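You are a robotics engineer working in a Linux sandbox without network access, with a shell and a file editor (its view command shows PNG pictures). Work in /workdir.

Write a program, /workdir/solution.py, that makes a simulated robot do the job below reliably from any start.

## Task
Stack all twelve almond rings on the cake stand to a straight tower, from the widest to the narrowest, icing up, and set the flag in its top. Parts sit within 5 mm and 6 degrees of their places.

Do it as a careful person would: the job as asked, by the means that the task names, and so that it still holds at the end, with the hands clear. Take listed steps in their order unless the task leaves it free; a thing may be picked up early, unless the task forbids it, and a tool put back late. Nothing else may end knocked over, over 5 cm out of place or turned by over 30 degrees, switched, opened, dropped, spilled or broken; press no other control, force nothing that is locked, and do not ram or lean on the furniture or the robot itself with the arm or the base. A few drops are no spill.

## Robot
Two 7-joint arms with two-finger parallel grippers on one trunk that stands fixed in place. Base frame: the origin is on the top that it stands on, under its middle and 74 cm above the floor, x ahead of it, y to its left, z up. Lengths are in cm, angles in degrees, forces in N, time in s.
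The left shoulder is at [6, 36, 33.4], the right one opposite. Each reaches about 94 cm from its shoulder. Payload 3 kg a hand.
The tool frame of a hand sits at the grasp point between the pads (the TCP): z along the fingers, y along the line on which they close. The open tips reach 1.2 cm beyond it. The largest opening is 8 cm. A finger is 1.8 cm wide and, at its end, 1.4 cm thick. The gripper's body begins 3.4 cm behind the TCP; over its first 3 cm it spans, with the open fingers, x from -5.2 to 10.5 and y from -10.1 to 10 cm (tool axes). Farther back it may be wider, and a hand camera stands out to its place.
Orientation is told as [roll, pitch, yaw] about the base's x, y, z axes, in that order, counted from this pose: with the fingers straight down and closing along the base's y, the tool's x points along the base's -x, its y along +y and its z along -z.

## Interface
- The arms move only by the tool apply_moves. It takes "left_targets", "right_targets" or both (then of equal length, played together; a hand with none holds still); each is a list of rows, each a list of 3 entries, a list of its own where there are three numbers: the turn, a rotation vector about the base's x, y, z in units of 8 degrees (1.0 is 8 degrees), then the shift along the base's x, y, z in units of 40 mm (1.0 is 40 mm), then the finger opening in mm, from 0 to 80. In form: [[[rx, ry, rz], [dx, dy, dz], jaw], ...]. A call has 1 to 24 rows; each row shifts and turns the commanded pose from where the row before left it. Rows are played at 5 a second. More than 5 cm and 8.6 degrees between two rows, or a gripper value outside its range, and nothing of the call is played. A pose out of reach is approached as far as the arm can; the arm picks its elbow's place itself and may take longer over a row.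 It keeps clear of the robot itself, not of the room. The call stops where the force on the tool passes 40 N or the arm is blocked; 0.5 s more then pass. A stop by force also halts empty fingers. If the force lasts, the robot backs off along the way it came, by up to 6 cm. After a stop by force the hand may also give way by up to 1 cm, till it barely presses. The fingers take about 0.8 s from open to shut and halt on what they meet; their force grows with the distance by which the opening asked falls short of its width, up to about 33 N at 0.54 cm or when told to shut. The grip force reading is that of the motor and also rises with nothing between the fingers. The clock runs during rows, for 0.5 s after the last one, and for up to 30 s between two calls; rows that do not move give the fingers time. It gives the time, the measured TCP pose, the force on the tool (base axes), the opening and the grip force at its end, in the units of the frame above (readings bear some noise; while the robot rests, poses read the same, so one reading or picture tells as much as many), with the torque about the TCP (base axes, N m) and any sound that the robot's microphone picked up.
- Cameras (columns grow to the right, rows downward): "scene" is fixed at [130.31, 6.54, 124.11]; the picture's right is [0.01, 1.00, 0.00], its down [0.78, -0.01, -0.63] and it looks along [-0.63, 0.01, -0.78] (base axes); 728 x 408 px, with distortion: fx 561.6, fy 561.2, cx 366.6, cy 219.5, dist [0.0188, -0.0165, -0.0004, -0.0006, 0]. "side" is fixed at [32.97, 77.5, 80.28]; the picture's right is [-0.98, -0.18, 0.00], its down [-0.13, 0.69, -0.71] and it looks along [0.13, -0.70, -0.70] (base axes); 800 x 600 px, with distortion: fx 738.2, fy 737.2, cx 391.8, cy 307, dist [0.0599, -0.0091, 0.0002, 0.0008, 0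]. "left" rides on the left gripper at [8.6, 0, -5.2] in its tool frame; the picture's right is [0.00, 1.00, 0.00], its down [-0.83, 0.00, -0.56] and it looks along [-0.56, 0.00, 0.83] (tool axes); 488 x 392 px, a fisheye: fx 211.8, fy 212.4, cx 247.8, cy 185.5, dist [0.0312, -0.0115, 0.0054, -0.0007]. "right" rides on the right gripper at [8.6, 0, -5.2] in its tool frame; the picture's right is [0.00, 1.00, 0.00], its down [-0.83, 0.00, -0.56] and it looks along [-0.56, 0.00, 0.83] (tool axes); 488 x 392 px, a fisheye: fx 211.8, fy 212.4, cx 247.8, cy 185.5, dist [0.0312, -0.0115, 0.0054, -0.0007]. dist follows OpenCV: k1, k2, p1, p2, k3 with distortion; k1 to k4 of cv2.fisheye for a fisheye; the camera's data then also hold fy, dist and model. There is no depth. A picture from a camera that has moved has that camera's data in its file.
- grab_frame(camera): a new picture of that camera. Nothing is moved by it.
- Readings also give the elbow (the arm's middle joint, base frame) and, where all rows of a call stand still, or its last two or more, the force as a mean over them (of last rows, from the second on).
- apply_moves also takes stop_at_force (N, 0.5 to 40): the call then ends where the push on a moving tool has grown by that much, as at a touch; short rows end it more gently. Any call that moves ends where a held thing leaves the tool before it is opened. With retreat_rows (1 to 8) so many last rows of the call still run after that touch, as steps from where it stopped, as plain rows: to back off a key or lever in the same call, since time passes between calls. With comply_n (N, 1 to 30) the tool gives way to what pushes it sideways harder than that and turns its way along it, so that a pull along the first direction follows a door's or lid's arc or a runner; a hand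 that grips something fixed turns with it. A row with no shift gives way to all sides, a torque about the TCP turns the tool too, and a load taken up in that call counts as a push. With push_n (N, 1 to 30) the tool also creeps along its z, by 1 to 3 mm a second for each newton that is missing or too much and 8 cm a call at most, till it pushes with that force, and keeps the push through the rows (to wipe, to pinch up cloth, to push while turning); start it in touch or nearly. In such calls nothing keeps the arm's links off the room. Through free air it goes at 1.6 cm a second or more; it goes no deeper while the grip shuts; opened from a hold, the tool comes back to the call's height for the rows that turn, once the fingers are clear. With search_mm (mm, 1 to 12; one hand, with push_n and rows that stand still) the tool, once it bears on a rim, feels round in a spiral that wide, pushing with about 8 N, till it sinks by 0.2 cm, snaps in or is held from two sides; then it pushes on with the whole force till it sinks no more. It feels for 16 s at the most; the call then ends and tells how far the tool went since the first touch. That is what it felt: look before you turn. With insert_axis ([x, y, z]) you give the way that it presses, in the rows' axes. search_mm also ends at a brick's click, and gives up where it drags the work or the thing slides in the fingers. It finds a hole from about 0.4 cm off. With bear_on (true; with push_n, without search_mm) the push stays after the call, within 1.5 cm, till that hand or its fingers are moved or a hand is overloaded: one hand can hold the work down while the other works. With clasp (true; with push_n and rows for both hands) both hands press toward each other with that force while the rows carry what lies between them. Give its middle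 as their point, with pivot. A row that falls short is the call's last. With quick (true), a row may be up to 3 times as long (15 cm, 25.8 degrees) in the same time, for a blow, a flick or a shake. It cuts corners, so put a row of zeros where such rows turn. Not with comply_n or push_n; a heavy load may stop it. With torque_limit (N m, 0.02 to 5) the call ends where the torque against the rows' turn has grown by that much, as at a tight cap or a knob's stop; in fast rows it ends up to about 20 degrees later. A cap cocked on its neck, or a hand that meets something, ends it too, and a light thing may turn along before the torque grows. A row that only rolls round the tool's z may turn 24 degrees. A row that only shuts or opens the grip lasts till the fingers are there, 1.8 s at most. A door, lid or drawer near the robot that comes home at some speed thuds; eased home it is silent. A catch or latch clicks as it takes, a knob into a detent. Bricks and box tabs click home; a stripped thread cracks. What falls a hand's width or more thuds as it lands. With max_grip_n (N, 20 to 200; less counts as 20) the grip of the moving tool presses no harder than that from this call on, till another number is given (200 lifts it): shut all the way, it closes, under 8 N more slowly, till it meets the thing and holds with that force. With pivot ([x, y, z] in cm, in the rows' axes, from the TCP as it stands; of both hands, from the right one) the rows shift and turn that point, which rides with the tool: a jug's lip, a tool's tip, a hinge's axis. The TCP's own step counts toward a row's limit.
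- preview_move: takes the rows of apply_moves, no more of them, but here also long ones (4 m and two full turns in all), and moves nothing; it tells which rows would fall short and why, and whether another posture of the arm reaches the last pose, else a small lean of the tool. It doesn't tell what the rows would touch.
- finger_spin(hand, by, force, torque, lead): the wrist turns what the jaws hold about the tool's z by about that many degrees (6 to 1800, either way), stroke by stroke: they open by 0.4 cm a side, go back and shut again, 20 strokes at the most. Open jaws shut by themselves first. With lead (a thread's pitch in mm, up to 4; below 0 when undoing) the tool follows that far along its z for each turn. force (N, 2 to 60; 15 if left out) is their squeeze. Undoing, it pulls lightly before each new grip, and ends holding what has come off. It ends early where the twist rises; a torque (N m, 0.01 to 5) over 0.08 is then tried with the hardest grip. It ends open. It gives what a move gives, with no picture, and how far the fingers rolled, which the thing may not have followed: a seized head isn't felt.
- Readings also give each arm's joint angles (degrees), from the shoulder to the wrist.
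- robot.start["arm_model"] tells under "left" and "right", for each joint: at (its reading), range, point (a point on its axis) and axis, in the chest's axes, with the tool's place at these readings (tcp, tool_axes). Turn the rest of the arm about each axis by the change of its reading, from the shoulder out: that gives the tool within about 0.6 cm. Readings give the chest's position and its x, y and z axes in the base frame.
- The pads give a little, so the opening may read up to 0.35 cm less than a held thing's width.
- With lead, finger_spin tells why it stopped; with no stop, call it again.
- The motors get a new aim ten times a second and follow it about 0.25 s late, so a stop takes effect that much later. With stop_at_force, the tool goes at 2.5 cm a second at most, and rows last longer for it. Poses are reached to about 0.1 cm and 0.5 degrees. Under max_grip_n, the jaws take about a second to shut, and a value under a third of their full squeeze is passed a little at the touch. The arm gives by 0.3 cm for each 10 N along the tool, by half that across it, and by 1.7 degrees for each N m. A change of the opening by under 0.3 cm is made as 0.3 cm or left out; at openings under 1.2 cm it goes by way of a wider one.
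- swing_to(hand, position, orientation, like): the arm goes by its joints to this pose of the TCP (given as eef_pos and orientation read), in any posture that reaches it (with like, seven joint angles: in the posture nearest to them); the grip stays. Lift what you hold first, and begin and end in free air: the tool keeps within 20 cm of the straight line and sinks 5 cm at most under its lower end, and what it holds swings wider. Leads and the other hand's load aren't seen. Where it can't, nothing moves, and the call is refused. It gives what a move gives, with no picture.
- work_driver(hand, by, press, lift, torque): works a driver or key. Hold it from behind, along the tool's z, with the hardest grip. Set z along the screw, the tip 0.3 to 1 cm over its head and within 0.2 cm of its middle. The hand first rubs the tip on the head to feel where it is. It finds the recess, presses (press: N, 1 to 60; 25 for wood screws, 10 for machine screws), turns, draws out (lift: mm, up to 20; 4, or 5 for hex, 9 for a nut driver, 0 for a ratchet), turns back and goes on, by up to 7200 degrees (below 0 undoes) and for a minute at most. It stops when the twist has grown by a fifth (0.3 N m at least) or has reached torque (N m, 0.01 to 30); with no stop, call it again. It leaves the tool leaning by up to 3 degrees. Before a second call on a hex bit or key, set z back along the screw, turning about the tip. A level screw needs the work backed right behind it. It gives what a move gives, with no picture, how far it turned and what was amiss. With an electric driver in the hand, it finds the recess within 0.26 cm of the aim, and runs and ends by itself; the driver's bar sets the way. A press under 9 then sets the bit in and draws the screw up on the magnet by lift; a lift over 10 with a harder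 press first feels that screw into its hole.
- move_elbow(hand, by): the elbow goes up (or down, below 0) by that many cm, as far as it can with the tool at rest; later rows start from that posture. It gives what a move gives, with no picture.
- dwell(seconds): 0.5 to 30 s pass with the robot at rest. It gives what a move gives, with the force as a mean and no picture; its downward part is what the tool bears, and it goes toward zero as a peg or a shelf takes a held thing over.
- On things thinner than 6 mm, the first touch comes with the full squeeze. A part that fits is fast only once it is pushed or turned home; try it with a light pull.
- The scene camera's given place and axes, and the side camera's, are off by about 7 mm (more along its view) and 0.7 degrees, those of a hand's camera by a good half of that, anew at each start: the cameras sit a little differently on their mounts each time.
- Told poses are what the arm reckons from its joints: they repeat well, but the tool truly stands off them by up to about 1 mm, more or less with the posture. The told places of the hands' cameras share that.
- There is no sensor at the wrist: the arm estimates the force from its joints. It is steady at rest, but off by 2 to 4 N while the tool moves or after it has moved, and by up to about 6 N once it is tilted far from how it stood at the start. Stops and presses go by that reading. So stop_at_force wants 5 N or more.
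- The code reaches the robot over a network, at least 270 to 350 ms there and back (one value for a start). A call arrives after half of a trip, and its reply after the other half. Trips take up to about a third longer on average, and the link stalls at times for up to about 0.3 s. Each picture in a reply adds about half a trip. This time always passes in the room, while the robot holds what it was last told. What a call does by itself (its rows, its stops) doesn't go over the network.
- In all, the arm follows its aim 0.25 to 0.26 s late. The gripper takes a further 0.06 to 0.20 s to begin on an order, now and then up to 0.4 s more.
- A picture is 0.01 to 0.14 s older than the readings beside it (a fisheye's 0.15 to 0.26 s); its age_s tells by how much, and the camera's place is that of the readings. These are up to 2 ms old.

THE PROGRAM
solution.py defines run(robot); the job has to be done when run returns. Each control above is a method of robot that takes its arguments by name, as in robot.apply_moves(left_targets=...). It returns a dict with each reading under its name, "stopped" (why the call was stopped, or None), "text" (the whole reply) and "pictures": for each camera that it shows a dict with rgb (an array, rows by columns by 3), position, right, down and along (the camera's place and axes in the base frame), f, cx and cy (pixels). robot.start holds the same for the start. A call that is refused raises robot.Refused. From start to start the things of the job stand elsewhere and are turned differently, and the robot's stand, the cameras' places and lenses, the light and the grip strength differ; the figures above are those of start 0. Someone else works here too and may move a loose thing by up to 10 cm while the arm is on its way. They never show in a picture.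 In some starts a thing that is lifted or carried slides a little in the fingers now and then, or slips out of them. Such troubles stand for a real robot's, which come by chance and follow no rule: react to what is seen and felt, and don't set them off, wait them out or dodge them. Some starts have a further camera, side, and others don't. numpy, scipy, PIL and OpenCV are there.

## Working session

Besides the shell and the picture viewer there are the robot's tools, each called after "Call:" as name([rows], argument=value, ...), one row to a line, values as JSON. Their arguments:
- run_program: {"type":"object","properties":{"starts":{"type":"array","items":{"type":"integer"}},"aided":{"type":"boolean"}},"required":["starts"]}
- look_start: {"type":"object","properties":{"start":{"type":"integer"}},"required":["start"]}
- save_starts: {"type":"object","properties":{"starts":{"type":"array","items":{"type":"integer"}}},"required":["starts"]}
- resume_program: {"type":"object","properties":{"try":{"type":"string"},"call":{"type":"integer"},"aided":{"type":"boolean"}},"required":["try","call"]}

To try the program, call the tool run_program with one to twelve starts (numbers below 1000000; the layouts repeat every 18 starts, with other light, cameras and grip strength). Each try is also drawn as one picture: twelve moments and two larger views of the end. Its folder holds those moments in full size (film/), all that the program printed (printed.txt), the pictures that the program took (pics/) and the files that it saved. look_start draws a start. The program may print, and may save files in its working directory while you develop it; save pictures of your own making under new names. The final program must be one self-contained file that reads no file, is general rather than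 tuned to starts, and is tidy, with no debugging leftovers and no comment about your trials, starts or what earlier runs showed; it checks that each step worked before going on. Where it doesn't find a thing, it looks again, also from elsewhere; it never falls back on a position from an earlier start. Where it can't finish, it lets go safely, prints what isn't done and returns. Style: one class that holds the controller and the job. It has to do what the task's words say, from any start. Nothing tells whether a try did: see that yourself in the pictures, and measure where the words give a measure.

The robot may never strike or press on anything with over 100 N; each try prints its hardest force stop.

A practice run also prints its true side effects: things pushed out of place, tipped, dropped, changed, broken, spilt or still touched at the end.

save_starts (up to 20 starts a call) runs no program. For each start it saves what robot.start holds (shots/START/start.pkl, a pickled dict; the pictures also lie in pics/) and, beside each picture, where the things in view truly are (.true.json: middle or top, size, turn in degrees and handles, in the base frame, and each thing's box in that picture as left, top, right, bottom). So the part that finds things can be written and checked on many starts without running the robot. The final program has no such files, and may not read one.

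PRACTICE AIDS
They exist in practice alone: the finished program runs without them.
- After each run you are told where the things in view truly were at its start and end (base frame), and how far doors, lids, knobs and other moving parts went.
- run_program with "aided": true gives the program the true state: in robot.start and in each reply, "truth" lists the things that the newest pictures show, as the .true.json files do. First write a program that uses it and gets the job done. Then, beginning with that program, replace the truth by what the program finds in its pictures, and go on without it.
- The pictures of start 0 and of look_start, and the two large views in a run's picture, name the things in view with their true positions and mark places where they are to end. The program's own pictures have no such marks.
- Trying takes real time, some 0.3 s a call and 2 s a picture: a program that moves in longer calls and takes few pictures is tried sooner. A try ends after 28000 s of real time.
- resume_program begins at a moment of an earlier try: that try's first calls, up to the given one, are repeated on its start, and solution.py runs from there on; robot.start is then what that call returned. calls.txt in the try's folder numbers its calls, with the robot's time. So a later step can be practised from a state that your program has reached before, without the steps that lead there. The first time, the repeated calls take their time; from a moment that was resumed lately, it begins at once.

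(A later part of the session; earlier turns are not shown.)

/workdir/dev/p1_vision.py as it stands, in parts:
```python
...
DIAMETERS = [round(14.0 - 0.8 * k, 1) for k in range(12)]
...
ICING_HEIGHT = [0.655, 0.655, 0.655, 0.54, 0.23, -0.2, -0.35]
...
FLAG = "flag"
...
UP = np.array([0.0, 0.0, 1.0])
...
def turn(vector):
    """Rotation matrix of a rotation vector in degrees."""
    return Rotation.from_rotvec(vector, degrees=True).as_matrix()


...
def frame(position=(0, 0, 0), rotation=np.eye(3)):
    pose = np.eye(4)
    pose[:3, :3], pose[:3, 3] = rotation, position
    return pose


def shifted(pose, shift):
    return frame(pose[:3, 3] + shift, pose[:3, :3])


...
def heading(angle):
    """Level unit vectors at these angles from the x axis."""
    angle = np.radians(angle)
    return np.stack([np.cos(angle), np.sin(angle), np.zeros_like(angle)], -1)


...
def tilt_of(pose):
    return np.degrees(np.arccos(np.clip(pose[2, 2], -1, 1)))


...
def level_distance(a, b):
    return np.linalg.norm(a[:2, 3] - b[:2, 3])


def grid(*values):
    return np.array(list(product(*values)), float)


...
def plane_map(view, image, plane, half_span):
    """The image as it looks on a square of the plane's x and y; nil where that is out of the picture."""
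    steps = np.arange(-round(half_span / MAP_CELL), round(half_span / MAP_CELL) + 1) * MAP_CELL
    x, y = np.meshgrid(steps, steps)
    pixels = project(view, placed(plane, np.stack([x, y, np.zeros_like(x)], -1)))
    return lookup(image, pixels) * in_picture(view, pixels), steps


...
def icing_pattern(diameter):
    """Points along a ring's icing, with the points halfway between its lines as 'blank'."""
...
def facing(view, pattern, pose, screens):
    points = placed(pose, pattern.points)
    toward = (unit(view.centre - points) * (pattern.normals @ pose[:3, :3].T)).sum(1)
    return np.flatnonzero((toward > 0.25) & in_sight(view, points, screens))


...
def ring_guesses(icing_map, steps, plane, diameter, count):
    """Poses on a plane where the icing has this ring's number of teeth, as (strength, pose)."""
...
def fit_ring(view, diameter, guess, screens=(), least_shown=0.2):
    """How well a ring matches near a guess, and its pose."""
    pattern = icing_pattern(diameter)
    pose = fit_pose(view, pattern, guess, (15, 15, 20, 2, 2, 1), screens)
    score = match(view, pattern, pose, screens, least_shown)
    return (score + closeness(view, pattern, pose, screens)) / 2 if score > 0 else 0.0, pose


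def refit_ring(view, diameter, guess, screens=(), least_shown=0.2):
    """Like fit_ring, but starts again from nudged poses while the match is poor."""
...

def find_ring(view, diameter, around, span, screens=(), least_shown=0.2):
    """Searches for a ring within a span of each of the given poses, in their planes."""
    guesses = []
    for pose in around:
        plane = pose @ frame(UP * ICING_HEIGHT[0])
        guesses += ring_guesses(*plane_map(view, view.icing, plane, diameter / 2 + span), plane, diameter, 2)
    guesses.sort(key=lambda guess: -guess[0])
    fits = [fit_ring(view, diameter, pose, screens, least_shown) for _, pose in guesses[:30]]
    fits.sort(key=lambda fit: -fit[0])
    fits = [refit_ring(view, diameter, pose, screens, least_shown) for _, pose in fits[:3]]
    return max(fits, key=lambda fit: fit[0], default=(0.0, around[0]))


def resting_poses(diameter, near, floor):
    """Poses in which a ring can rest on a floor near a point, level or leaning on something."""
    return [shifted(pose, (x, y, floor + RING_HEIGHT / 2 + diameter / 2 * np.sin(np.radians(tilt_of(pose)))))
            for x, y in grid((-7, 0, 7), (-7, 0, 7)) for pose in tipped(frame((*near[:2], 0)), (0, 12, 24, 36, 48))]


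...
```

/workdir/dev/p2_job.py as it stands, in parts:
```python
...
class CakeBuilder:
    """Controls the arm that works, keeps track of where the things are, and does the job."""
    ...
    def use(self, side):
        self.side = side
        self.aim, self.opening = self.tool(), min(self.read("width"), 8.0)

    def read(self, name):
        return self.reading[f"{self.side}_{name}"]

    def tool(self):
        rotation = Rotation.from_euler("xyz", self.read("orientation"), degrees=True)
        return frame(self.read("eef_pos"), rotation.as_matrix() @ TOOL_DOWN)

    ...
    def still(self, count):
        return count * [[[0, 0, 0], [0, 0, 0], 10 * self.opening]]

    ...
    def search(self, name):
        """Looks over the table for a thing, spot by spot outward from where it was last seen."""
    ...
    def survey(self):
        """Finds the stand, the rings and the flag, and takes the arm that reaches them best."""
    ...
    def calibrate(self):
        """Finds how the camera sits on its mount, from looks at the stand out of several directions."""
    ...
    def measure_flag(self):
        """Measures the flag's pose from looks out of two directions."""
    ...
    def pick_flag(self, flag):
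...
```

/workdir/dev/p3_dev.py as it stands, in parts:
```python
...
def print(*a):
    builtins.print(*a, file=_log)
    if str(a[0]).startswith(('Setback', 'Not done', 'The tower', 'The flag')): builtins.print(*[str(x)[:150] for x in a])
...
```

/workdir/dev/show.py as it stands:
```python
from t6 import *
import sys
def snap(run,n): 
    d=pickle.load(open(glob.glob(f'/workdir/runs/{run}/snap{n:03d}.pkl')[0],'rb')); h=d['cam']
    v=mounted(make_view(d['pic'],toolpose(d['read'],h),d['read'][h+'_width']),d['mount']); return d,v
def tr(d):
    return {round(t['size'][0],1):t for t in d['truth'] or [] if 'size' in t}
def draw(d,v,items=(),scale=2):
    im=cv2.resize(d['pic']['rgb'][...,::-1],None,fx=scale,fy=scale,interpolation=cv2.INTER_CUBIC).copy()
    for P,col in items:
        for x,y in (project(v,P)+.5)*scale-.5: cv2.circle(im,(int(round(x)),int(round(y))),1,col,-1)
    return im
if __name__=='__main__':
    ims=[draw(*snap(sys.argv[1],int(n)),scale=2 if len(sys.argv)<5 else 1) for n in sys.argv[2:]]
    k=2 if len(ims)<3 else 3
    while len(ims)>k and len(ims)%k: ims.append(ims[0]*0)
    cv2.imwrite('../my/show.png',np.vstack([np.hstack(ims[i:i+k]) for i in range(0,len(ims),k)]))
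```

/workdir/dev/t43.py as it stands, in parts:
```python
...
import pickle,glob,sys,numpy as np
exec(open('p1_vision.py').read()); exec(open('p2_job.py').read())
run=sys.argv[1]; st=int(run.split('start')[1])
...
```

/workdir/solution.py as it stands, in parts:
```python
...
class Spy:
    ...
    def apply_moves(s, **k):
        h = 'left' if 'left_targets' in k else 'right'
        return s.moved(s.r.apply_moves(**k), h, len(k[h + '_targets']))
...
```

```bash
cd /workdir/dev; python3 - <<'E'
s=open('p1_vision.py').read()
old=s[s.index('def find_ring('):s.index('def resting_poses')]
new='''def best_ring_fit(view, diameter, guesses, screens=(), least_shown=0.2):
    """The best score and pose that a ring has near any of these guesses."""
    fits = sorted((fit_ring(view, diameter, pose, screens, least_shown) for pose in guesses), key=lambda fit: -fit[0])
    fits = [refit_ring(view, diameter, pose, screens, least_shown) for _, pose in fits[:3]]
    return max(fits, key=lambda fit: fit[0], default=(0.0, frame()))


def find_ring(view, diameter, around, span, screens=(), least_shown=0.2):
    """Searches for a ring within a span of each of the given poses, in their planes."""
    guesses = []
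    for pose in around:
        plane = pose @ frame(UP * ICING_HEIGHT[0])
        guesses += ring_guesses(*plane_map(view, view.icing, plane, diameter / 2 + span), plane, diameter, 2)
    guesses.sort(key=lambda guess: -guess[0])
    return best_ring_fit(view, diameter, [pose for _, pose in guesses[:30]], screens, least_shown)


'''
open('p1_vision.py','w').write(s.replace(old,new))
E
cat > t55.py <<'E'
from show import *
import re,random,multiprocessing as mp
def job(a):
    run,n,what=a; d,v=snap(run,n); T=tr(d); tower=d['tower']
    if not tower: return None
    D,pose=tower[-1]
    if what=='hover':
        s,h=refit_ring(v,d['load']['name'],v.tool@d['load']['pose']); scr=[(d['load']['name'],h)]
        if s<0.8: return None
    else:
        D2=DIAMETERS[len(tower)]; s,h=find_ring(v,D2,[shifted(pose,UP*1.3)],1); scr=[(D2,h)]
    pat=icing_pattern(D); shown=len(facing(v,pat,pose,scr))/len(pat.points)
    s,p=refit_ring(v,D,pose,scr,0.15)
    r=np.random.default_rng(n); off=pose@frame(heading(r.uniform(0,360))*r.uniform(.4,1.2),turn((0,0,r.uniform(-6,6)))); t=time.time()
    s1,p1=refit_ring(v,D,off,scr,0.15)
    s2,p2=best_ring_fit(v,D,[off@frame((x,y,0),turn(UP*w)) for x,y,w in grid(np.arange(-1.2,1.3,.4),np.arange(-1.2,1.3,.4),(-6,0,6))],scr,0.15)
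    return a,D,shown,s,level_distance(p,pose),p[2,3]-pose[2,3],tilt_of(p),s1,level_distance(p1,p),s2,level_distance(p2,p),time.time()-t
if __name__=='__main__':
    H=[];A=[]
    for f in sorted(glob.glob('/workdir/runs/06[03]*/log.txt')):
        for l in open(f):
            m=re.search(r"snap (\d+).*'carry_to', 'see_held_ring",l)
            if m: H.append((f.split('/')[3],int(m[1]),'hover'))
            m=re.search(r"snap (\d+).*'place_ring'\]",l)
            if m: A.append((f.split('/')[3],int(m[1]),'after'))
    with mp.Pool(2) as P: R=[r for r in P.map(job,H+A) if r]
    for what in ('hover','after'):
        X=np.array([r[1:] for r in R if r[0][2]==what]); print(what,len(X))
        for k,nm in enumerate('D shown score dxy dz tilt s1 d1 s2 d2 t'.split()): print('  ',nm,np.percentile(X[:,k],[0,2,10,50,90,98,100]).round(2))
        print('  s1>.62 & wrong',((X[:,6]>.62)&(X[:,7]>.25)).sum(),'s2 right',(X[:,9]<.25).mean().round(2))
    for r in R:
        if r[3]<0.65 or r[4]>0.2: print(r[0],np.round(r[1:],2))
E
time OMP_NUM_THREADS=1 timeout 570 python3 t55.py
```

```text
hover 199
   D [ 6.   6.   6.8 10.  13.2 14.  14. ]
   shown [0.28 0.29 0.31 0.35 0.4  0.43 0.44]
   score [0.83 0.87 0.91 0.94 0.97 0.98 0.99]
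   dxy [0.   0.01 0.03 0.05 0.09 0.16 0.82]
   dz [-0.07 -0.02 -0.    0.04  0.1   0.14  0.15]
   tilt [0.08 0.12 0.33 0.53 0.94 1.69 1.93]
   s1 [0.24 0.27 0.32 0.52 0.96 0.98 0.99]
   d1 [0.   0.   0.   0.38 1.43 2.14 4.02]
   s2 [0.85 0.88 0.91 0.95 0.98 0.99 1.  ]
   d2 [0.   0.   0.   0.   0.   0.01 0.02]
   t [0.61 0.77 0.98 1.37 1.73 1.97 2.53]
  s1>.62 & wrong 3 s2 right 1.0
after 198
   D [ 6.   6.   6.8 10.  13.2 14.  14. ]
   shown [0.08 0.08 0.1  0.14 0.17 0.19 0.19]
   score [0.   0.18 0.9  0.97 1.   1.   1.  ]
   dxy [0.02 0.03 0.05 0.08 0.13 0.26 1.02]
   dz [-0.92 -0.3   0.03  0.11  0.21  0.28  0.55]
   tilt [ 0.03  0.05  0.16  0.58  1.5   9.19 21.38]
   s1 [0.   0.   0.   0.46 0.98 1.   1.  ]
   d1 [0.   0.   0.   0.41 1.23 1.68 2.88]
   s2 [0.45 0.53 0.9  0.97 1.   1.   1.  ]
   d2 [0.   0.   0.   0.   0.02 0.52 1.05]
   t [0.32 0.44 0.57 0.92 1.42 1.69 2.05]
  s1>.62 & wrong 6 s2 right 0.95
('063_start50', 50, 'hover') [9.2  0.42 0.91 0.75 0.04 0.49 0.43 0.38 0.92 0.02 1.31]
('063_start50', 51, 'hover') [9.2  0.43 0.87 0.82 0.02 0.77 0.29 0.79 0.88 0.   1.39]
('060_start31', 32, 'after') [12.4   0.1   0.25  0.55  0.15 11.63  0.25  0.45  0.58  0.43  1.83]
('060_start37', 71, 'after') [ 6.    0.12  0.3   1.02  0.05 21.38  0.42  0.62  0.55  1.05  0.93]
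('060_start39', 61, 'after') [7.6  0.15 0.93 0.21 0.27 1.27 0.46 1.25 0.94 0.02 0.63]
('060_start41', 26, 'after') [13.2   0.08  0.    0.1  -0.03  1.01  0.58  0.22  0.58  0.26  1.39]
('060_start43', 31, 'after') [12.4   0.1   0.4   0.25 -0.79  9.16  0.36  0.29  0.63  0.3   2.05]
('060_start44', 26, 'after') [13.2   0.09  0.47  0.2  -0.82  9.79  0.58  0.22  0.45  0.02  1.42]
('060_start44', 71, 'after') [6.   0.12 0.   0.12 0.23 1.36 0.41 0.79 0.75 0.34 1.59]
('060_start45', 21, 'after') [14.    0.08  0.2   0.38  0.1   1.91  0.    1.23  0.6   0.05  1.37]
('060_start45', 31, 'after') [12.4   0.09  0.48  0.08 -0.58  5.08  0.    0.09  0.54  0.52  1.19]
('063_start48', 64, 'after') [6.8  0.12 0.39 0.1  0.34 5.08 0.44 1.05 0.65 0.32 1.81]
('063_start50', 52, 'after') [9.2  0.17 0.98 0.76 0.08 0.31 0.39 1.3  0.86 0.05 0.75]
('063_start51', 36, 'after') [11.6   0.1   0.    0.07  0.12  0.19  1.    0.02  1.    0.    1.07]
('063_start51', 83, 'after') [6.   0.11 0.   0.14 0.11 0.79 0.52 0.36 0.54 0.86 1.02]
('063_start52', 22, 'after') [ 1.40e+01  8.00e-02  5.70e-01  1.20e-01 -2.80e-01  3.90e+00  5.60e-01
  1.00e-02  5.40e-01  2.00e-02  1.23e+00]
('063_start52', 27, 'after') [13.2   0.08  0.39  0.23 -0.92 10.02  0.71  0.27  0.48  0.1   1.43]
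real	4m6.392s
user	7m57.792s
sys	0m1.583s
```

```bash
cd /workdir/dev; cat > t56.py <<'E'
import re,sys,glob
for pat in sys.argv[1:]:
  for f in sorted(glob.glob('/workdir/runs/'+pat+'/log.txt')):
    on=False; out=[]
    for l in open(f):
        if l.startswith('== flag'): on=True; out.append('||')
        m=re.search(r'mv#\d+ t\d+ (\d+) .* w (\S+) (\S+) F',l)
        if on and m and float(m[2])<1: out.append('%s/%s'%(m[2][1:],m[3]))
    print(f.split('/')[3],' '.join(out)[:700])
E
python3 t56.py '059_*' '06[0-3]_*'
```

```text
059_start31 || .25/2.9 .25/3.1 .25/3.6 .25/3.3 .25/3.4 .25/3.5
059_start32 || .26/2.2 .26/1.6 .26/1.7 .26/1.9 .26/1.7 .26/2.0
059_start33 || .26/1.5 .26/1.7 .26/1.7 .26/1.8 .26/1.4 .26/1.5
059_start34 || .26/3.0 .26/2.6 .26/2.2 .26/2.8 .26/3.1 .26/2.5
059_start35 || .49/0.1 .26/2.6 .26/2.8 .26/2.6 .26/2.4 .26/3.0 .26/2.4
059_start36 || .3/0.0 .26/2.0 .26/1.1 .26/1.2 .26/1.0 .26/1.6 .26/1.1
060_start31 || .27/0.1 .25/0.0 .25/5.6 .25/5.1 .25/5.7 .25/6.0 .25/4.9 .25/5.6
060_start37 || .25/2.4 .25/1.9 .25/2.0 .25/2.5 .25/2.3 .26/2.4
060_start38 || .26/1.4 .26/0.7 .26/0.3 .24/0.5 || .73/0.1 .24/4.0 .24/3.6 .24/3.8 .24/3.8 .24/3.7 .24/3.6
060_start39 || .31/0.0 .26/0.1 .26/3.2 .26/2.9 .26/2.2 .26/2.3 .26/2.5 .26/3.1
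060_start40 || .26/4.1 .26/4.3 .26/4.6 .26/3.8 .26/4.5 .26/4.4
060_start41 || .31/0.2 .4/0.1 .37/0.0 .33/0.0 .26/0.8 .26/0.8 .26/1.0 .29/0.0 .24/6.2 .24/6.5 .24/6.4 .24/6.5 .24/6.9 .24/6.8
060_start42 || .26/0.2 .26/0.8 .46/0.0 .26/0.5 .46/0.0 .31/0.0 .4/0.1 .37/0.1 .51/0.1 .44/0.1 .51/0.0 .24/1.1 .46/0.1 .29/0.1 .81/0.0 .24/2.1 .24/2.7 .24/2.8 .24/2.4 .24/2.9 .24/2.9
060_start43 || .26/0.1 .32/0.1 .26/2.5 .26/2.2 .26/2.5 .26/2.6 .26/2.5 .26/2.2
060_start44 || .26/1.8 .26/2.2 .26/1.7 .26/1.7 .26/2.0 .26/1.6
060_start45 || .38/0.1 .3/0.0 .34/0.0 .3/0.1 .3/0.0 .27/6.6 .27/6.4 .27/6.3 .27/5.8 .27/6.2 .27/6.2
060_start46 || .31/0.1 .27/0.3 .48/0.1 .31/0.0 .27/1.4 .27/1.9 .27/1.5 .27/1.4 .27/1.9 .27/1.8
060_start47 || .43/0.0 .26/0.5 .48/0.1 .26/2.0 .26/2.3 .26/2.4 .26/2.3 .26/2.4 .26/2.3
063_start48 || .54/0.1 .4/0.0 .61/0.0 .86/0.1 .29/0.2 .32/0.1 .25/1.1 .54/0.0 .97/0.0 .43/0.0 .25/0.9 .5/0.1 .54/0.1 .25/3.0 .36/0.2 || .25/0.5 .25/1.6 .25/0.0 .29/0.2 .29/0.0 .25/1.0 .25/0.3 .36/0.1 .86/0.1 .25/2.5 .25/2.8 .25/2.5 .25/2.8 .25/2.4 .25/2.8
063_start49 || .26/0.1 .48/0.0 .38/0.0 .28/0.0 .26/2.3 .26/2.1 .26/2.0 .26/2.8 .26/1.9 .26/2.0
063_start50 || .34/0.0 .26/0.4 .32/0.0 .26/1.3 .32/0.1 .26/0.7 .32/0.0 .26/0.4 .32/0.0 .26/0.5 .32/0.0 .26/0.1 .32/0.1 .26/0.3 .32/0.0 .26/0.5 .32/0.1 .26/0.3 .32/0.1 .26/1.0 .32/0.0 .26/0.6 .32/0.0 .26/0.7 || .32/0.0 .26/0.9 .32/0.1 .26/0.6 .32/0.1 .26/0.3 .32/0.0 .26/1.0 .32/0.0 .26/0.3 .32/0.1 .26/0.1 .32/0.1 .26/0.8 .32/0.1 .26/0.8 .32/0.1 .26/0.7 .32/0.0 .26/0.3 .32/0.0 .26/0.0 .32/0.0 .26/0.7 || .32/0.0 .26/0.2 .32/0.1 .26/0.4 .32/0.1 .26/0.3 .32/0.1 .26/0.6 .32/0.0 .26/0.7 .32/0.1 .26/0.2 .32/0.1 .26/0.3 .32/0.1 .26/0.3 .32/0.0 .26/0.8 .32/0.0 .26/0.4 .32/0.0 .26/0.4 .32/0.0 .26/1.0 || .32/0.0 .28/0.9 .26/2.2 .26/1.9 .26/2.0 .26/2.5 .26/2.2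 .26/2.1
063_start51 || .27/0.2 .28/0.1 .36/0.1 .25/3.6 .25/3.5 .25/3.7 .25/3.5 .25/3.9 .25/3.6
063_start52 || .6/0.1 .48/0.0 .48/0.0 .4/0.1 .26/1.1 .32/0.1 .26/1.4 .52/0.1 .26/3.0 .26/2.9 .26/2.7 .26/3.3 .26/3.0 .26/3.0
063_start53 || .26/0.0 .86/0.0 .38/0.0 .26/0.1 .26/2.3 .26/1.6 .26/2.0 .26/1.9 .26/1.7 .26/2.1
```

```bash
cd /workdir/dev; ls -lt e*.py | head -5; cat e25.py; cat restore.py; grep -n "== flag" -A8 ../runs/063_start50/log.txt | head -14 | cut -c1-170; cat ../runs/06[12]_start42/log.txt | cut -c1-260 | tail -30
```

```text
-rw-r--r-- 1 agent agent  846 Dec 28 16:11 errs.py
-rw-r--r-- 1 agent agent  879 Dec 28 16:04 e25.py
-rw-r--r-- 1 agent agent  790 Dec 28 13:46 e24.py
-rw-r--r-- 1 agent agent  869 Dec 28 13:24 e23.py
-rw-r--r-- 1 agent agent  486 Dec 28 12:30 e22.py
def run(robot):
    s = CakeBuilder(robot); s.use('left')
    def width():
        o = robot.grab_frame(camera='left'); v = make_view(o['pictures']['left'], s.tool(), 2.6)
        ys, xs = np.nonzero(v.pink[150:330, 170:330]); t = [t for t in o['truth'] if 'flag' in t['name']][0]
        return int(np.ptp(xs)), int(np.ptp(ys)), int(len(xs)), {k: v for k, v in t.items() if k not in ('name', 'box', 'centre', 'yaw')}
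    print(width())
    for ask in (0.22, 0.2, 0.18, 0.16, 0.14, 0.12, 0.1):
        out = []
        for k in range(5):
            s.opening = ask
            o = robot.apply_moves(left_targets=s.still(8), max_grip_n=20); out.append('%.2f/%.1f%s' % (o['left_width'], o['left_finger_force'], '!' * bool(o['stopped'])))
            s.opening = 2.6; s.reading = robot.apply_moves(left_targets=s.still(2), max_grip_n=20)
        print(ask, ' '.join(out), width())
def restore(robot, run, n):
    import pickle
    d = pickle.load(open(f'/workdir/runs/{run}/snap{n:03d}.pkl', 'rb'))
    if 'arm_model' not in robot.start: robot.start['arm_model'] = pickle.load(open('/workdir/shots/17/start.pkl', 'rb'))['arm_model']
    spy = Spy(robot); s = spy.job = DevBuilder(spy); s.use(d['cam']); s.mounts[d['cam']] = d['mount']; s.stand, s.tower = d['stand'], d['tower']
    if d['load']: s.load = SimpleNamespace(**{'freed_at': 2.6, **d['load']}); s.opening = 0.25
    return s
402:== flag [[0.42, -0.91, 0.0, 53.06], [0.91, 0.42, 0.0, 13.98], [-0.0, 0.0, 1.0, 1.86]]
403-      mv#305 t451 9 [53.01, 13.98, 10.99] [-0.1, 0.0, -114.9] w 2.56 0.0 F [-2.1, -0.5, -1.3] q [3, 18, 21, 133, -13, 30, -81] pv 1
404-      snap 75 ['pick_flag', 'see_marzipan']
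405-      mv#307 t455 12 [53.12, 14.16, 6.45] [-0.1, 0.0, -114.9] w 2.56 0.0 F [-0.9, -1.8, -2.9] q [5, 25, 18, 132, -18, 25, -78] pv 0
406-      mv#308 t457 4 [53.12, 14.16, 6.45] [-0.1, 0.0, -114.9] w 0.34 0.0 F [-0.9, -1.8, -2.9] q [5, 25, 18, 132, -18, 25, -78] pv 0
407-      mv#309 t458 2 [53.12, 14.16, 6.45] [-0.1, 0.0, -114.9] w 2.63 0.0 F [-0.9, -1.8, -2.9] q [5, 25, 18, 132, -18, 25, -78] pv 0
408-      mv#310 t460 4 [53.12, 14.16, 6.45] [-0.1, 0.0, -114.9] w 0.26 0.4 F [-0.9, -1.8, -2.8] q [5, 25, 18, 132, -18, 25, -78] pv 0
409-      mv#311 t462 2 [53.12, 14.16, 6.45] [-0.1, 0.0, -114.9] w 2.56 0.1 F [-0.9, -1.7, -2.9] q [5, 25, 18, 132, -18, 25, -78] pv 0
410-      mv#312 t464 4 [53.12, 14.16, 6.44] [-0.1, 0.0, -114.9] w 0.32 0.0 F [-0.9, -1.8, -2.8] q [5, 25, 18, 132, -18, 25, -78] pv 0
--
466:== flag [[0.42, -0.91, 0.0, 53.01], [0.91, 0.42, 0.0, 13.99], [-0.0, 0.0, 1.0, 1.84]]
467-      mv#368 t558 9 [52.96, 13.95, 11.03] [-0.2, 0.1, -114.8] w 2.56 0.0 F [-0.9, -0.2, -2.2] q [2, 18, 22, 133, -14, 30, -80] pv 1
468-      snap 79 ['pick_flag', 'see_marzipan']
469-      mv#370 t562 11 [53.06, 14.15, 6.5] [-0.2, 0.1, -114.9] w 2.56 0.0 F [-0.4, -1.8, -2.3] q [5, 25, 18, 132, -18, 25, -77] pv 0cat: '../runs/06[12]_start42/log.txt': No such file or directory
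```

```bash
cd /workdir/dev; ls ../runs/063_start50 | grep -v snap; grep -n -E "^ *(30[3-9]|19[7-9]|20[0-2])\b" ../runs/063_start50/calls.txt | cut -c1-150; cat ../runs/06[12]_start42/printed.txt | cut -c1-250 | head -30
cat > e26.py <<'E'
def run(robot):
    robot.start.setdefault('arm_model', None)
    s = CakeBuilder(robot); s.use('left'); r = np.random.default_rng(1)
    for mode in ('fixed', 'random', 'random', 'random'):
        out = []
        for k in range(14):
            wide = 2.6 if mode == 'fixed' else round(r.uniform(1.3, 2.6), 2)
            s.opening = wide; robot.apply_moves(left_targets=s.still(2), max_grip_n=20)
            s.opening = 0.23
            o = robot.apply_moves(left_targets=s.still(4), max_grip_n=20); out.append('%.1f:%.2f/%.1f%s' % (wide, o['left_width'], o['left_finger_force'], '!' * bool(o['stopped'])))
        print(' '.join(out))
E
cat p1_vision.py p2_job.py e26.py > ../solution.py
```

```text
calls.txt
film
film.png
log.txt
pics
printed.txt
solution.py
197:197 293.7 s apply_moves
198:198 294.9 s apply_moves
199:199 296.7 s apply_moves
200:200 298.1 s apply_moves
201:201 298.4 s grab_frame
202:202 301.2 s apply_moves
303:303 447.1 s grab_frame
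304:304 448.0 s preview_move
305:305 451.0 s apply_moves
306:306 451.3 s grab_frame
307:307 454.7 s apply_moves
308:308 456.8 s apply_moves
309:309 458.1 s apply_moves
0.25 4 0.26/0.6@6.4>0.26/0.2>0.26/0.2  0.26/1.2@3.1>0.26/1.1>0.26/1.4  0.84/0.2@2.3>0.26/2.0>0.26/2.0  0.79/0.1@2.7>0.26/1.2>0.26/1.1  0.53/0.1@2.8>0.46/0.0>0.26/0.2  0.26/0.0@2.8>0.29/0.0>0.29/0.0  0.26/0.0@2.7>0.26/0.1>0.26/0.0  0.55/0.0@2.7>0.53/0
0.25 10 0.26/2.2@3.4>0.26/2.1>0.26/1.2  0.26/1.3@4.3>0.26/0.9>0.26/0.9  0.79/0.0@3.9>0.95/0.5>0.26/0.1  0.26/1.3@4.2>0.26/1.0>0.26/0.9  0.26/0.8@4.3>0.26/0.8>0.26/1.2  0.26/0.2@3.5>0.26/0.4>0.26/0.2  0.42/0.1@3.4>0.42/0.0>0.42/0.1  1.17/0.0@4.1>0.26/
0.24 4 0.44/0.0@2.8>0.55/0.1>0.26/1.5  1.12/0.1@2.7>0.26/0.5>0.26/0.2  0.26/0.1@2.2>0.26/0.0>0.26/0.0  0.26/2.4@3.0>0.26/2.4>0.26/2.0  0.44/0.1@2.7>0.29/0.1>0.29/0.0  0.33/0.1@3.2>0.33/0.0>0.33/0.1  0.26/3.1!@1.9>0.26/2.7>0.26/2.7  1.10/0.3@2.4>0.26/
0.23 4 0.26/0.1@2.3>0.26/0.3>0.26/0.6  0.26/2.5@3.1>0.26/3.0>0.26/2.8  0.44/0.0@3.1>0.24/2.5>0.24/2.8  1.17/0.2@2.7>1.10/0.1>0.44/0.0  0.44/0.1@2.7>0.53/0.1>0.37/0.1  0.44/0.1@2.9>0.26/2.6>0.26/2.5  0.44/0.0@3.1>0.24/2.5>0.24/2.8  1.10/0.1@2.7>0.37/0
clock: 678.5
left_eef_pos: [51.12, 17.63, 6.32]
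left_orientation: [-0.1, -0.1, -115.9]
left_force: [0.1, -1.0, -1.6]
left_mean force: [0.11, -0.95, -1.57]
left_ft_torque: [0.26, 0.01, -0.04]
left_width: 0.37
left_finger_force: 0.2
left_joint angles: [25.0, 20.5, -2.5, 139.0, 2.8, 20.7, -95.8]
left_e
(52, 51, 1914, {'size': [6.5, 3.2, 7.6], 'tilt': 0, 'foot_top_z': [0.4, 8.0]})
0.22 0.24/2.9 0.26/0.9 0.24/3.2 0.24/3.1 0.44/0.0 (51, 51, 1987, {'size': [6.5, 3.2, 7.6], 'tilt': 0, 'foot_top_z': [0.4, 8.0]})
0.2 0.26/1.6 0.22/28.8! 0.22/1.1 0.29/0.1 0.24/0.1 (45, 52, 1748, {'size': [6.5, 3.2, 7.6], 'tilt': 0, 'foot_top_z': [0.4, 8.0]})
0.18 0.22/29.0 0.22/2.8 0.22/28.5 0.77/0.1 0.75/0.0 (46, 52, 1711, {'size': [6.5, 3.2, 7.6], 'tilt': 0, 'foot_top_z': [0.4, 8.0]})
0.16 0.24/0.0 0.22/3.0 0.22/4.1 0.22/3.5 0.22/3.4 (45, 52, 1668, {'size': [6.5, 3.2, 7.6], 'tilt': 0, 'foot_top_z': [0.4, 8.0]})
0.14 0.22/17.4 0.22/18.0 0.22/17.5 0.22/18.0 0.22/17.6 (45, 51, 1614, {'size': [6.5, 3.2, 7.6], 'tilt': 0, 'foot_top_z': [0.4, 8.0]})
0.12 0.22/17.4 0.22/17.4 0.22/17.9 0.22/17.6 0.22/18.1 (45, 51, 1522, {'size': [6.5, 3.2, 7.6], 'tilt': 0, 'foot_top_z': [0.4, 8.0]})
0.1 0.22/17.7 0.22/17.5 0.22/17.4 0.22/17.5 0.22/17.5 (45, 52, 1387, {'size': [6.5, 3.2, 7.6], 'tilt': 0, 'foot_top_z': [0.4, 8.0]})
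```

Call:
resume_program(try="063_start50", call=307, aided=true)

```text
start 50: the program ran to its end; ended at 653 s after 112 calls; force stops 0; side effects: ringcake flag is still touched; picture: runs/064_start50/film.png
truly, at the start (base frame, cm): china cake stand middle [37.1, 6.7, 1.7], turned 45.0 degrees; almond ring middle [8.7, -14.2, 1.1], turned 39.0 degrees; almond ring middle [58.9, 34.2, 1.1], turned 92.0 degrees; almond ring middle [28.6, -15.8, 1.1], turned 113.0 degrees; almond ring middle [63.0, 15.0, 1.1], turned 166.0 degrees; almond ring middle [72.0, 26.8, 1.1], turned -157.0 degrees; almond ring middle [19.8, -3.1, 1.1], turned -136.0 degrees; almond ring middle [49.1, 23.7, 1.1], turned -83.0 degrees; almond ring middle [16.9, -27.4, 1.1], turned -62.0 degrees; almond ring middle [8.7, -14.2, 1.1], turned -25.0 degrees; almond ring middle [58.9, 34.2, 1.1], turned 28.0 degrees; almond ring middle [28.6, -15.8, 1.1], turned 49.0 degrees; almond ring middle [63.0, 15.0, 1.1], turned 102.0 degrees; marzipan top with flag middle [53.9, 15.6, 4.2], turned 65.0 degrees; almond ring tray middle [60.3, 24.4, 0.7], turned 55.0 degrees
truly, at the end (base frame, cm): china cake stand middle [37.1, 6.7, 1.7], turned 45.0 degrees; almond ring middle [37.1, 6.7, 4.1], turned 86.0 degrees; almond ring middle [37.2, 6.8, 5.4], turned 49.0 degrees; almond ring middle [37.2, 6.8, 6.7], turned 135.0 degrees; almond ring middle [37.1, 6.7, 8.0], turned 144.0 degrees; almond ring middle [37.1, 6.8, 9.3], turned 163.0 degrees; almond ring middle [37.1, 6.7, 10.5], turned -108.0 degrees; almond ring middle [37.4, 7.4, 11.8], turned -113.0 degrees; almond ring middle [37.2, 6.7, 13.1], turned -29.0 degrees; almond ring middle [37.1, 6.7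, 14.4], turned 18.0 degrees; almond ring middle [37.1, 6.7, 15.7], turned -9.0 degrees; almond ring middle [37.1, 6.7, 17.0], turned 82.0 degrees; almond ring middle [37.1, 6.7, 18.3], turned 140.0 degrees; marzipan top with flag middle [53.9, 15.6, 4.2], turned 65.0 degrees; almond ring tray middle [60.3, 24.4, 0.7], turned 55.0 degrees; chocolate ball middle [53.5, 26.0, -34.1], turned 45.0 degrees
2.6:0.34/0.1 2.6:0.26/0.3 2.6:0.32/0.1 2.6:0.26/1.0 2.6:0.32/0.0 2.6:0.26/0.3 2.6:0.32/0.2 2.6:0.26/0.3 2.6:0.32/0.1 2.6:0.26/0.4 2.6:0.32/0.1 2.6:0.26/0.0 2.6:0.32/0.1 2.6:0.26/0.6
2.0:0.32/0.1 2.5:0.26/0.4 1.5:0.32/0.1 2.5:0.26/0.4 1.7:0.32/0.0 1.9:0.26/0.9 2.4:0.32/0.2 1.8:0.26/1.1 2.0:0.32/0.1 1.3:0.26/0.2 2.3:0.32/0.1 2.0:0.26/0.6 1.7:0.32/0.0 2.3:0.26/0.8
1.7:0.32/0.2 1.9:0.26/0.2 1.5:0.32/0.1 1.8:0.26/0.5 1.6:0.32/0.2 1.6:0.26/0.4 2.3:0.32/0.1 1.7:0.26/0.2 1.9:0.32/0.1 2.6:0.26/0.2 2.5:0.32/0.2 2.2:0.26/0.7 2.0:0.32/0.0 1.7:0.26/0.6
1.5:0.32/0.0 2.6:0.26/0.5 2.0:0.32/0.1 1.4:0.26/0.6 2.1:0.32/0.1 2.3:0.26/0.8 2.1:0.32/0.1 2.5:0.26/1.0 1.4:0.32/0.2 2.0:0.26/0.3 1.9:0.32/0.0 1.4:0.26/0.1 2.1:0.32/0.2 2.4:0.26/0.4
```

```bash
cd /workdir/dev; cat > e26.py <<'E'
def run(robot):
    robot.start.setdefault('arm_model', None)
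    s = CakeBuilder(robot); s.use('left')
    for ask, wait in ((0.23, 8), (0.23, 2), (0.225, 4), (0.22, 4), (0.215, 4), (0.21, 4), (0.205, 4)):
        out = []
        for k in range(10):
            s.opening = 2.6; robot.apply_moves(left_targets=s.still(2), max_grip_n=20)
            s.opening = ask
            o = robot.apply_moves(left_targets=s.still(wait), max_grip_n=20); out.append('%.2f/%.1f%s' % (o['left_width'], o['left_finger_force'], '!' * bool(o['stopped'])))
        print(ask, wait, ' '.join(out))
E
cat p1_vision.py p2_job.py e26.py > ../solution.py; grep -n "== flag" -A3 ../runs/063_start48/log.txt ../runs/063_start52/log.txt ../runs/060_start45/log.txt | grep "mv#" | cut -c1-130
```

```text
../runs/063_start48/log.txt-381-      mv#280 t453 15 [28.71, 3.5, 11.29] [0.4, 0.1, 149.1] w 2.56 0.1 F [0.8, -0.2, 0.7] q [56, 9,
../runs/063_start48/log.txt-383-      mv#282 t456 11 [28.83, 3.5, 6.36] [-0.1, 0.1, 149.1] w 2.56 0.0 F [0.9, -0.7, 0.8] q [56, 17
../runs/063_start48/log.txt-434-      mv#332 t554 5 [28.71, 3.52, 11.11] [-0.1, -0.1, 149.3] w 2.56 0.0 F [1.2, -0.4, -1.3] q [51,
../runs/063_start48/log.txt-436-      mv#334 t558 12 [28.89, 3.49, 6.42] [-0.1, -0.1, 149.3] w 2.56 0.2 F [-0.5, 0.8, -0.7] q [52,
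../runs/063_start52/log.txt-438-      mv#330 t534 9 [54.62, 15.44, 11.1] [0.1, 0.0, -119.9] w 2.64 0.0 F [0.2, 0.9, 1.1] q [-112, 
../runs/063_start52/log.txt-440-      mv#332 t538 11 [54.73, 15.6, 6.31] [0.1, 0.0, -119.9] w 2.64 0.0 F [0.5, -0.1, 1.7] q [-118,
../runs/060_start45/log.txt-401-      mv#298 t484 24 [52.98, 17.32, 11.13] [-0.2, -0.1, -116.0] w 2.7 0.1 F [-2.3, 0.2, -1.8] q [-
../runs/060_start45/log.txt-402-      mv#299 t485 1 [52.98, 17.32, 11.15] [-0.2, -0.1, -116.0] w 2.7 0.1 F [-2.5, 0.1, -2.2] q [-1
```

Call:
resume_program(try="063_start50", call=307, aided=true)

```text
start 50: the program ran to its end; ended at 726 s after 140 calls; force stops 0; side effects: ringcake flag is still touched; picture: runs/065_start50/film.png
truly, at the start (base frame, cm): china cake stand middle [37.1, 6.7, 1.7], turned 45.0 degrees; almond ring middle [8.7, -14.2, 1.1], turned 39.0 degrees; almond ring middle [58.9, 34.2, 1.1], turned 92.0 degrees; almond ring middle [28.6, -15.8, 1.1], turned 113.0 degrees; almond ring middle [63.0, 15.0, 1.1], turned 166.0 degrees; almond ring middle [72.0, 26.8, 1.1], turned -157.0 degrees; almond ring middle [19.8, -3.1, 1.1], turned -136.0 degrees; almond ring middle [49.1, 23.7, 1.1], turned -83.0 degrees; almond ring middle [16.9, -27.4, 1.1], turned -62.0 degrees; almond ring middle [8.7, -14.2, 1.1], turned -25.0 degrees; almond ring middle [58.9, 34.2, 1.1], turned 28.0 degrees; almond ring middle [28.6, -15.8, 1.1], turned 49.0 degrees; almond ring middle [63.0, 15.0, 1.1], turned 102.0 degrees; marzipan top with flag middle [53.9, 15.6, 4.2], turned 65.0 degrees; almond ring tray middle [60.3, 24.4, 0.7], turned 55.0 degrees
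truly, at the end (base frame, cm): china cake stand middle [37.1, 6.7, 1.7], turned 45.0 degrees; almond ring middle [37.1, 6.7, 4.1], turned 86.0 degrees; almond ring middle [37.2, 6.8, 5.4], turned 49.0 degrees; almond ring middle [37.2, 6.8, 6.7], turned 135.0 degrees; almond ring middle [37.1, 6.7, 8.0], turned 144.0 degrees; almond ring middle [37.1, 6.8, 9.3], turned 163.0 degrees; almond ring middle [37.1, 6.7, 10.5], turned -108.0 degrees; almond ring middle [37.4, 7.4, 11.8], turned -113.0 degrees; almond ring middle [37.2, 6.7, 13.1], turned -29.0 degrees; almond ring middle [37.1, 6.7, 14.4], turned 18.0 degrees; almond ring middle [37.1, 6.7, 15.7], turned -9.0 degrees; almond ring middle [37.1, 6.7, 17.0], turned 82.0 degrees; almond ring middle [37.1, 6.7, 18.3], turned 140.0 degrees; marzipan top with flag middle [53.9, 15.6, 4.2], turned 64.0 degrees; almond ring tray middle [60.3, 24.4, 0.7], turned 55.0 degrees; chocolate ball middle [53.5, 26.0, -34.1], turned 45.0 degrees
0.23 8 0.34/0.1 0.26/0.3 0.32/0.1 0.26/0.9 0.32/0.0 0.26/0.3 0.32/0.2 0.26/0.3 0.32/0.1 0.26/0.4
0.23 2 0.32/0.1 0.26/0.1 0.32/0.0 0.26/0.5 0.32/0.1 0.26/0.3 0.32/0.1 0.26/0.3 0.32/0.0 0.26/1.0
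0.225 4 0.32/0.2 0.26/1.0 0.32/0.1 0.26/0.2 0.32/0.1 0.26/0.5 0.32/0.0 0.26/0.8 0.32/0.2 0.26/0.2
0.22 4 0.32/0.1 0.26/0.6 0.32/0.2 0.26/0.5 0.32/0.1 0.26/0.1 0.32/0.1 0.26/0.1 0.32/0.2 0.26/0.7
0.215 4 0.26/2.8 0.31/0.0 0.26/0.9 0.25/2.8 0.31/0.1 0.26/0.9 0.26/2.6 0.31/0.1 0.26/0.6 0.26/3.3
0.21 4 0.25/2.2 0.25/2.7 0.25/2.7 0.25/2.7 0.25/2.9 0.25/3.4 0.25/2.9 0.25/3.2 0.25/2.3 0.25/2.3
0.205 4 0.25/2.9 0.25/3.2 0.25/3.5 0.25/2.9 0.25/2.7 0.25/2.9 0.25/2.7 0.25/2.9 0.25/3.0 0.25/3.1
```

```bash
cd /workdir/dev; cat > e27.py <<'E'
class Done(Exception): pass
class T(CakeBuilder):
    def pinch(s, width):
        for ask, n in ((0.23, 6), (0.212, 34)):
            out = []
            for k in range(n):
                s.opening = ask
                o = s.robot.apply_moves(**{s.side + '_targets': s.still(4)}, max_grip_n=20); out.append((o[s.side + '_width'], o[s.side + '_finger_force']))
                s.opening = 2.6; s.robot.apply_moves(**{s.side + '_targets': s.still(2)}, max_grip_n=20)
            f = np.array(out)[:, 1]; print(ask, 'over1.6', int((f > 1.6).sum()), 'top', np.sort(f)[::-1][:4], 'minw', np.array(out)[:, 0].min())
        raise Done
def run(robot):
    s = T(robot); s.survey(); s.calibrate(); s.search(FLAG)
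    try: s.pick_flag(s.measure_flag())
    except Done: pass
E
cat p1_vision.py p2_job.py e27.py > ../solution.py
```

```text
(no output)
```

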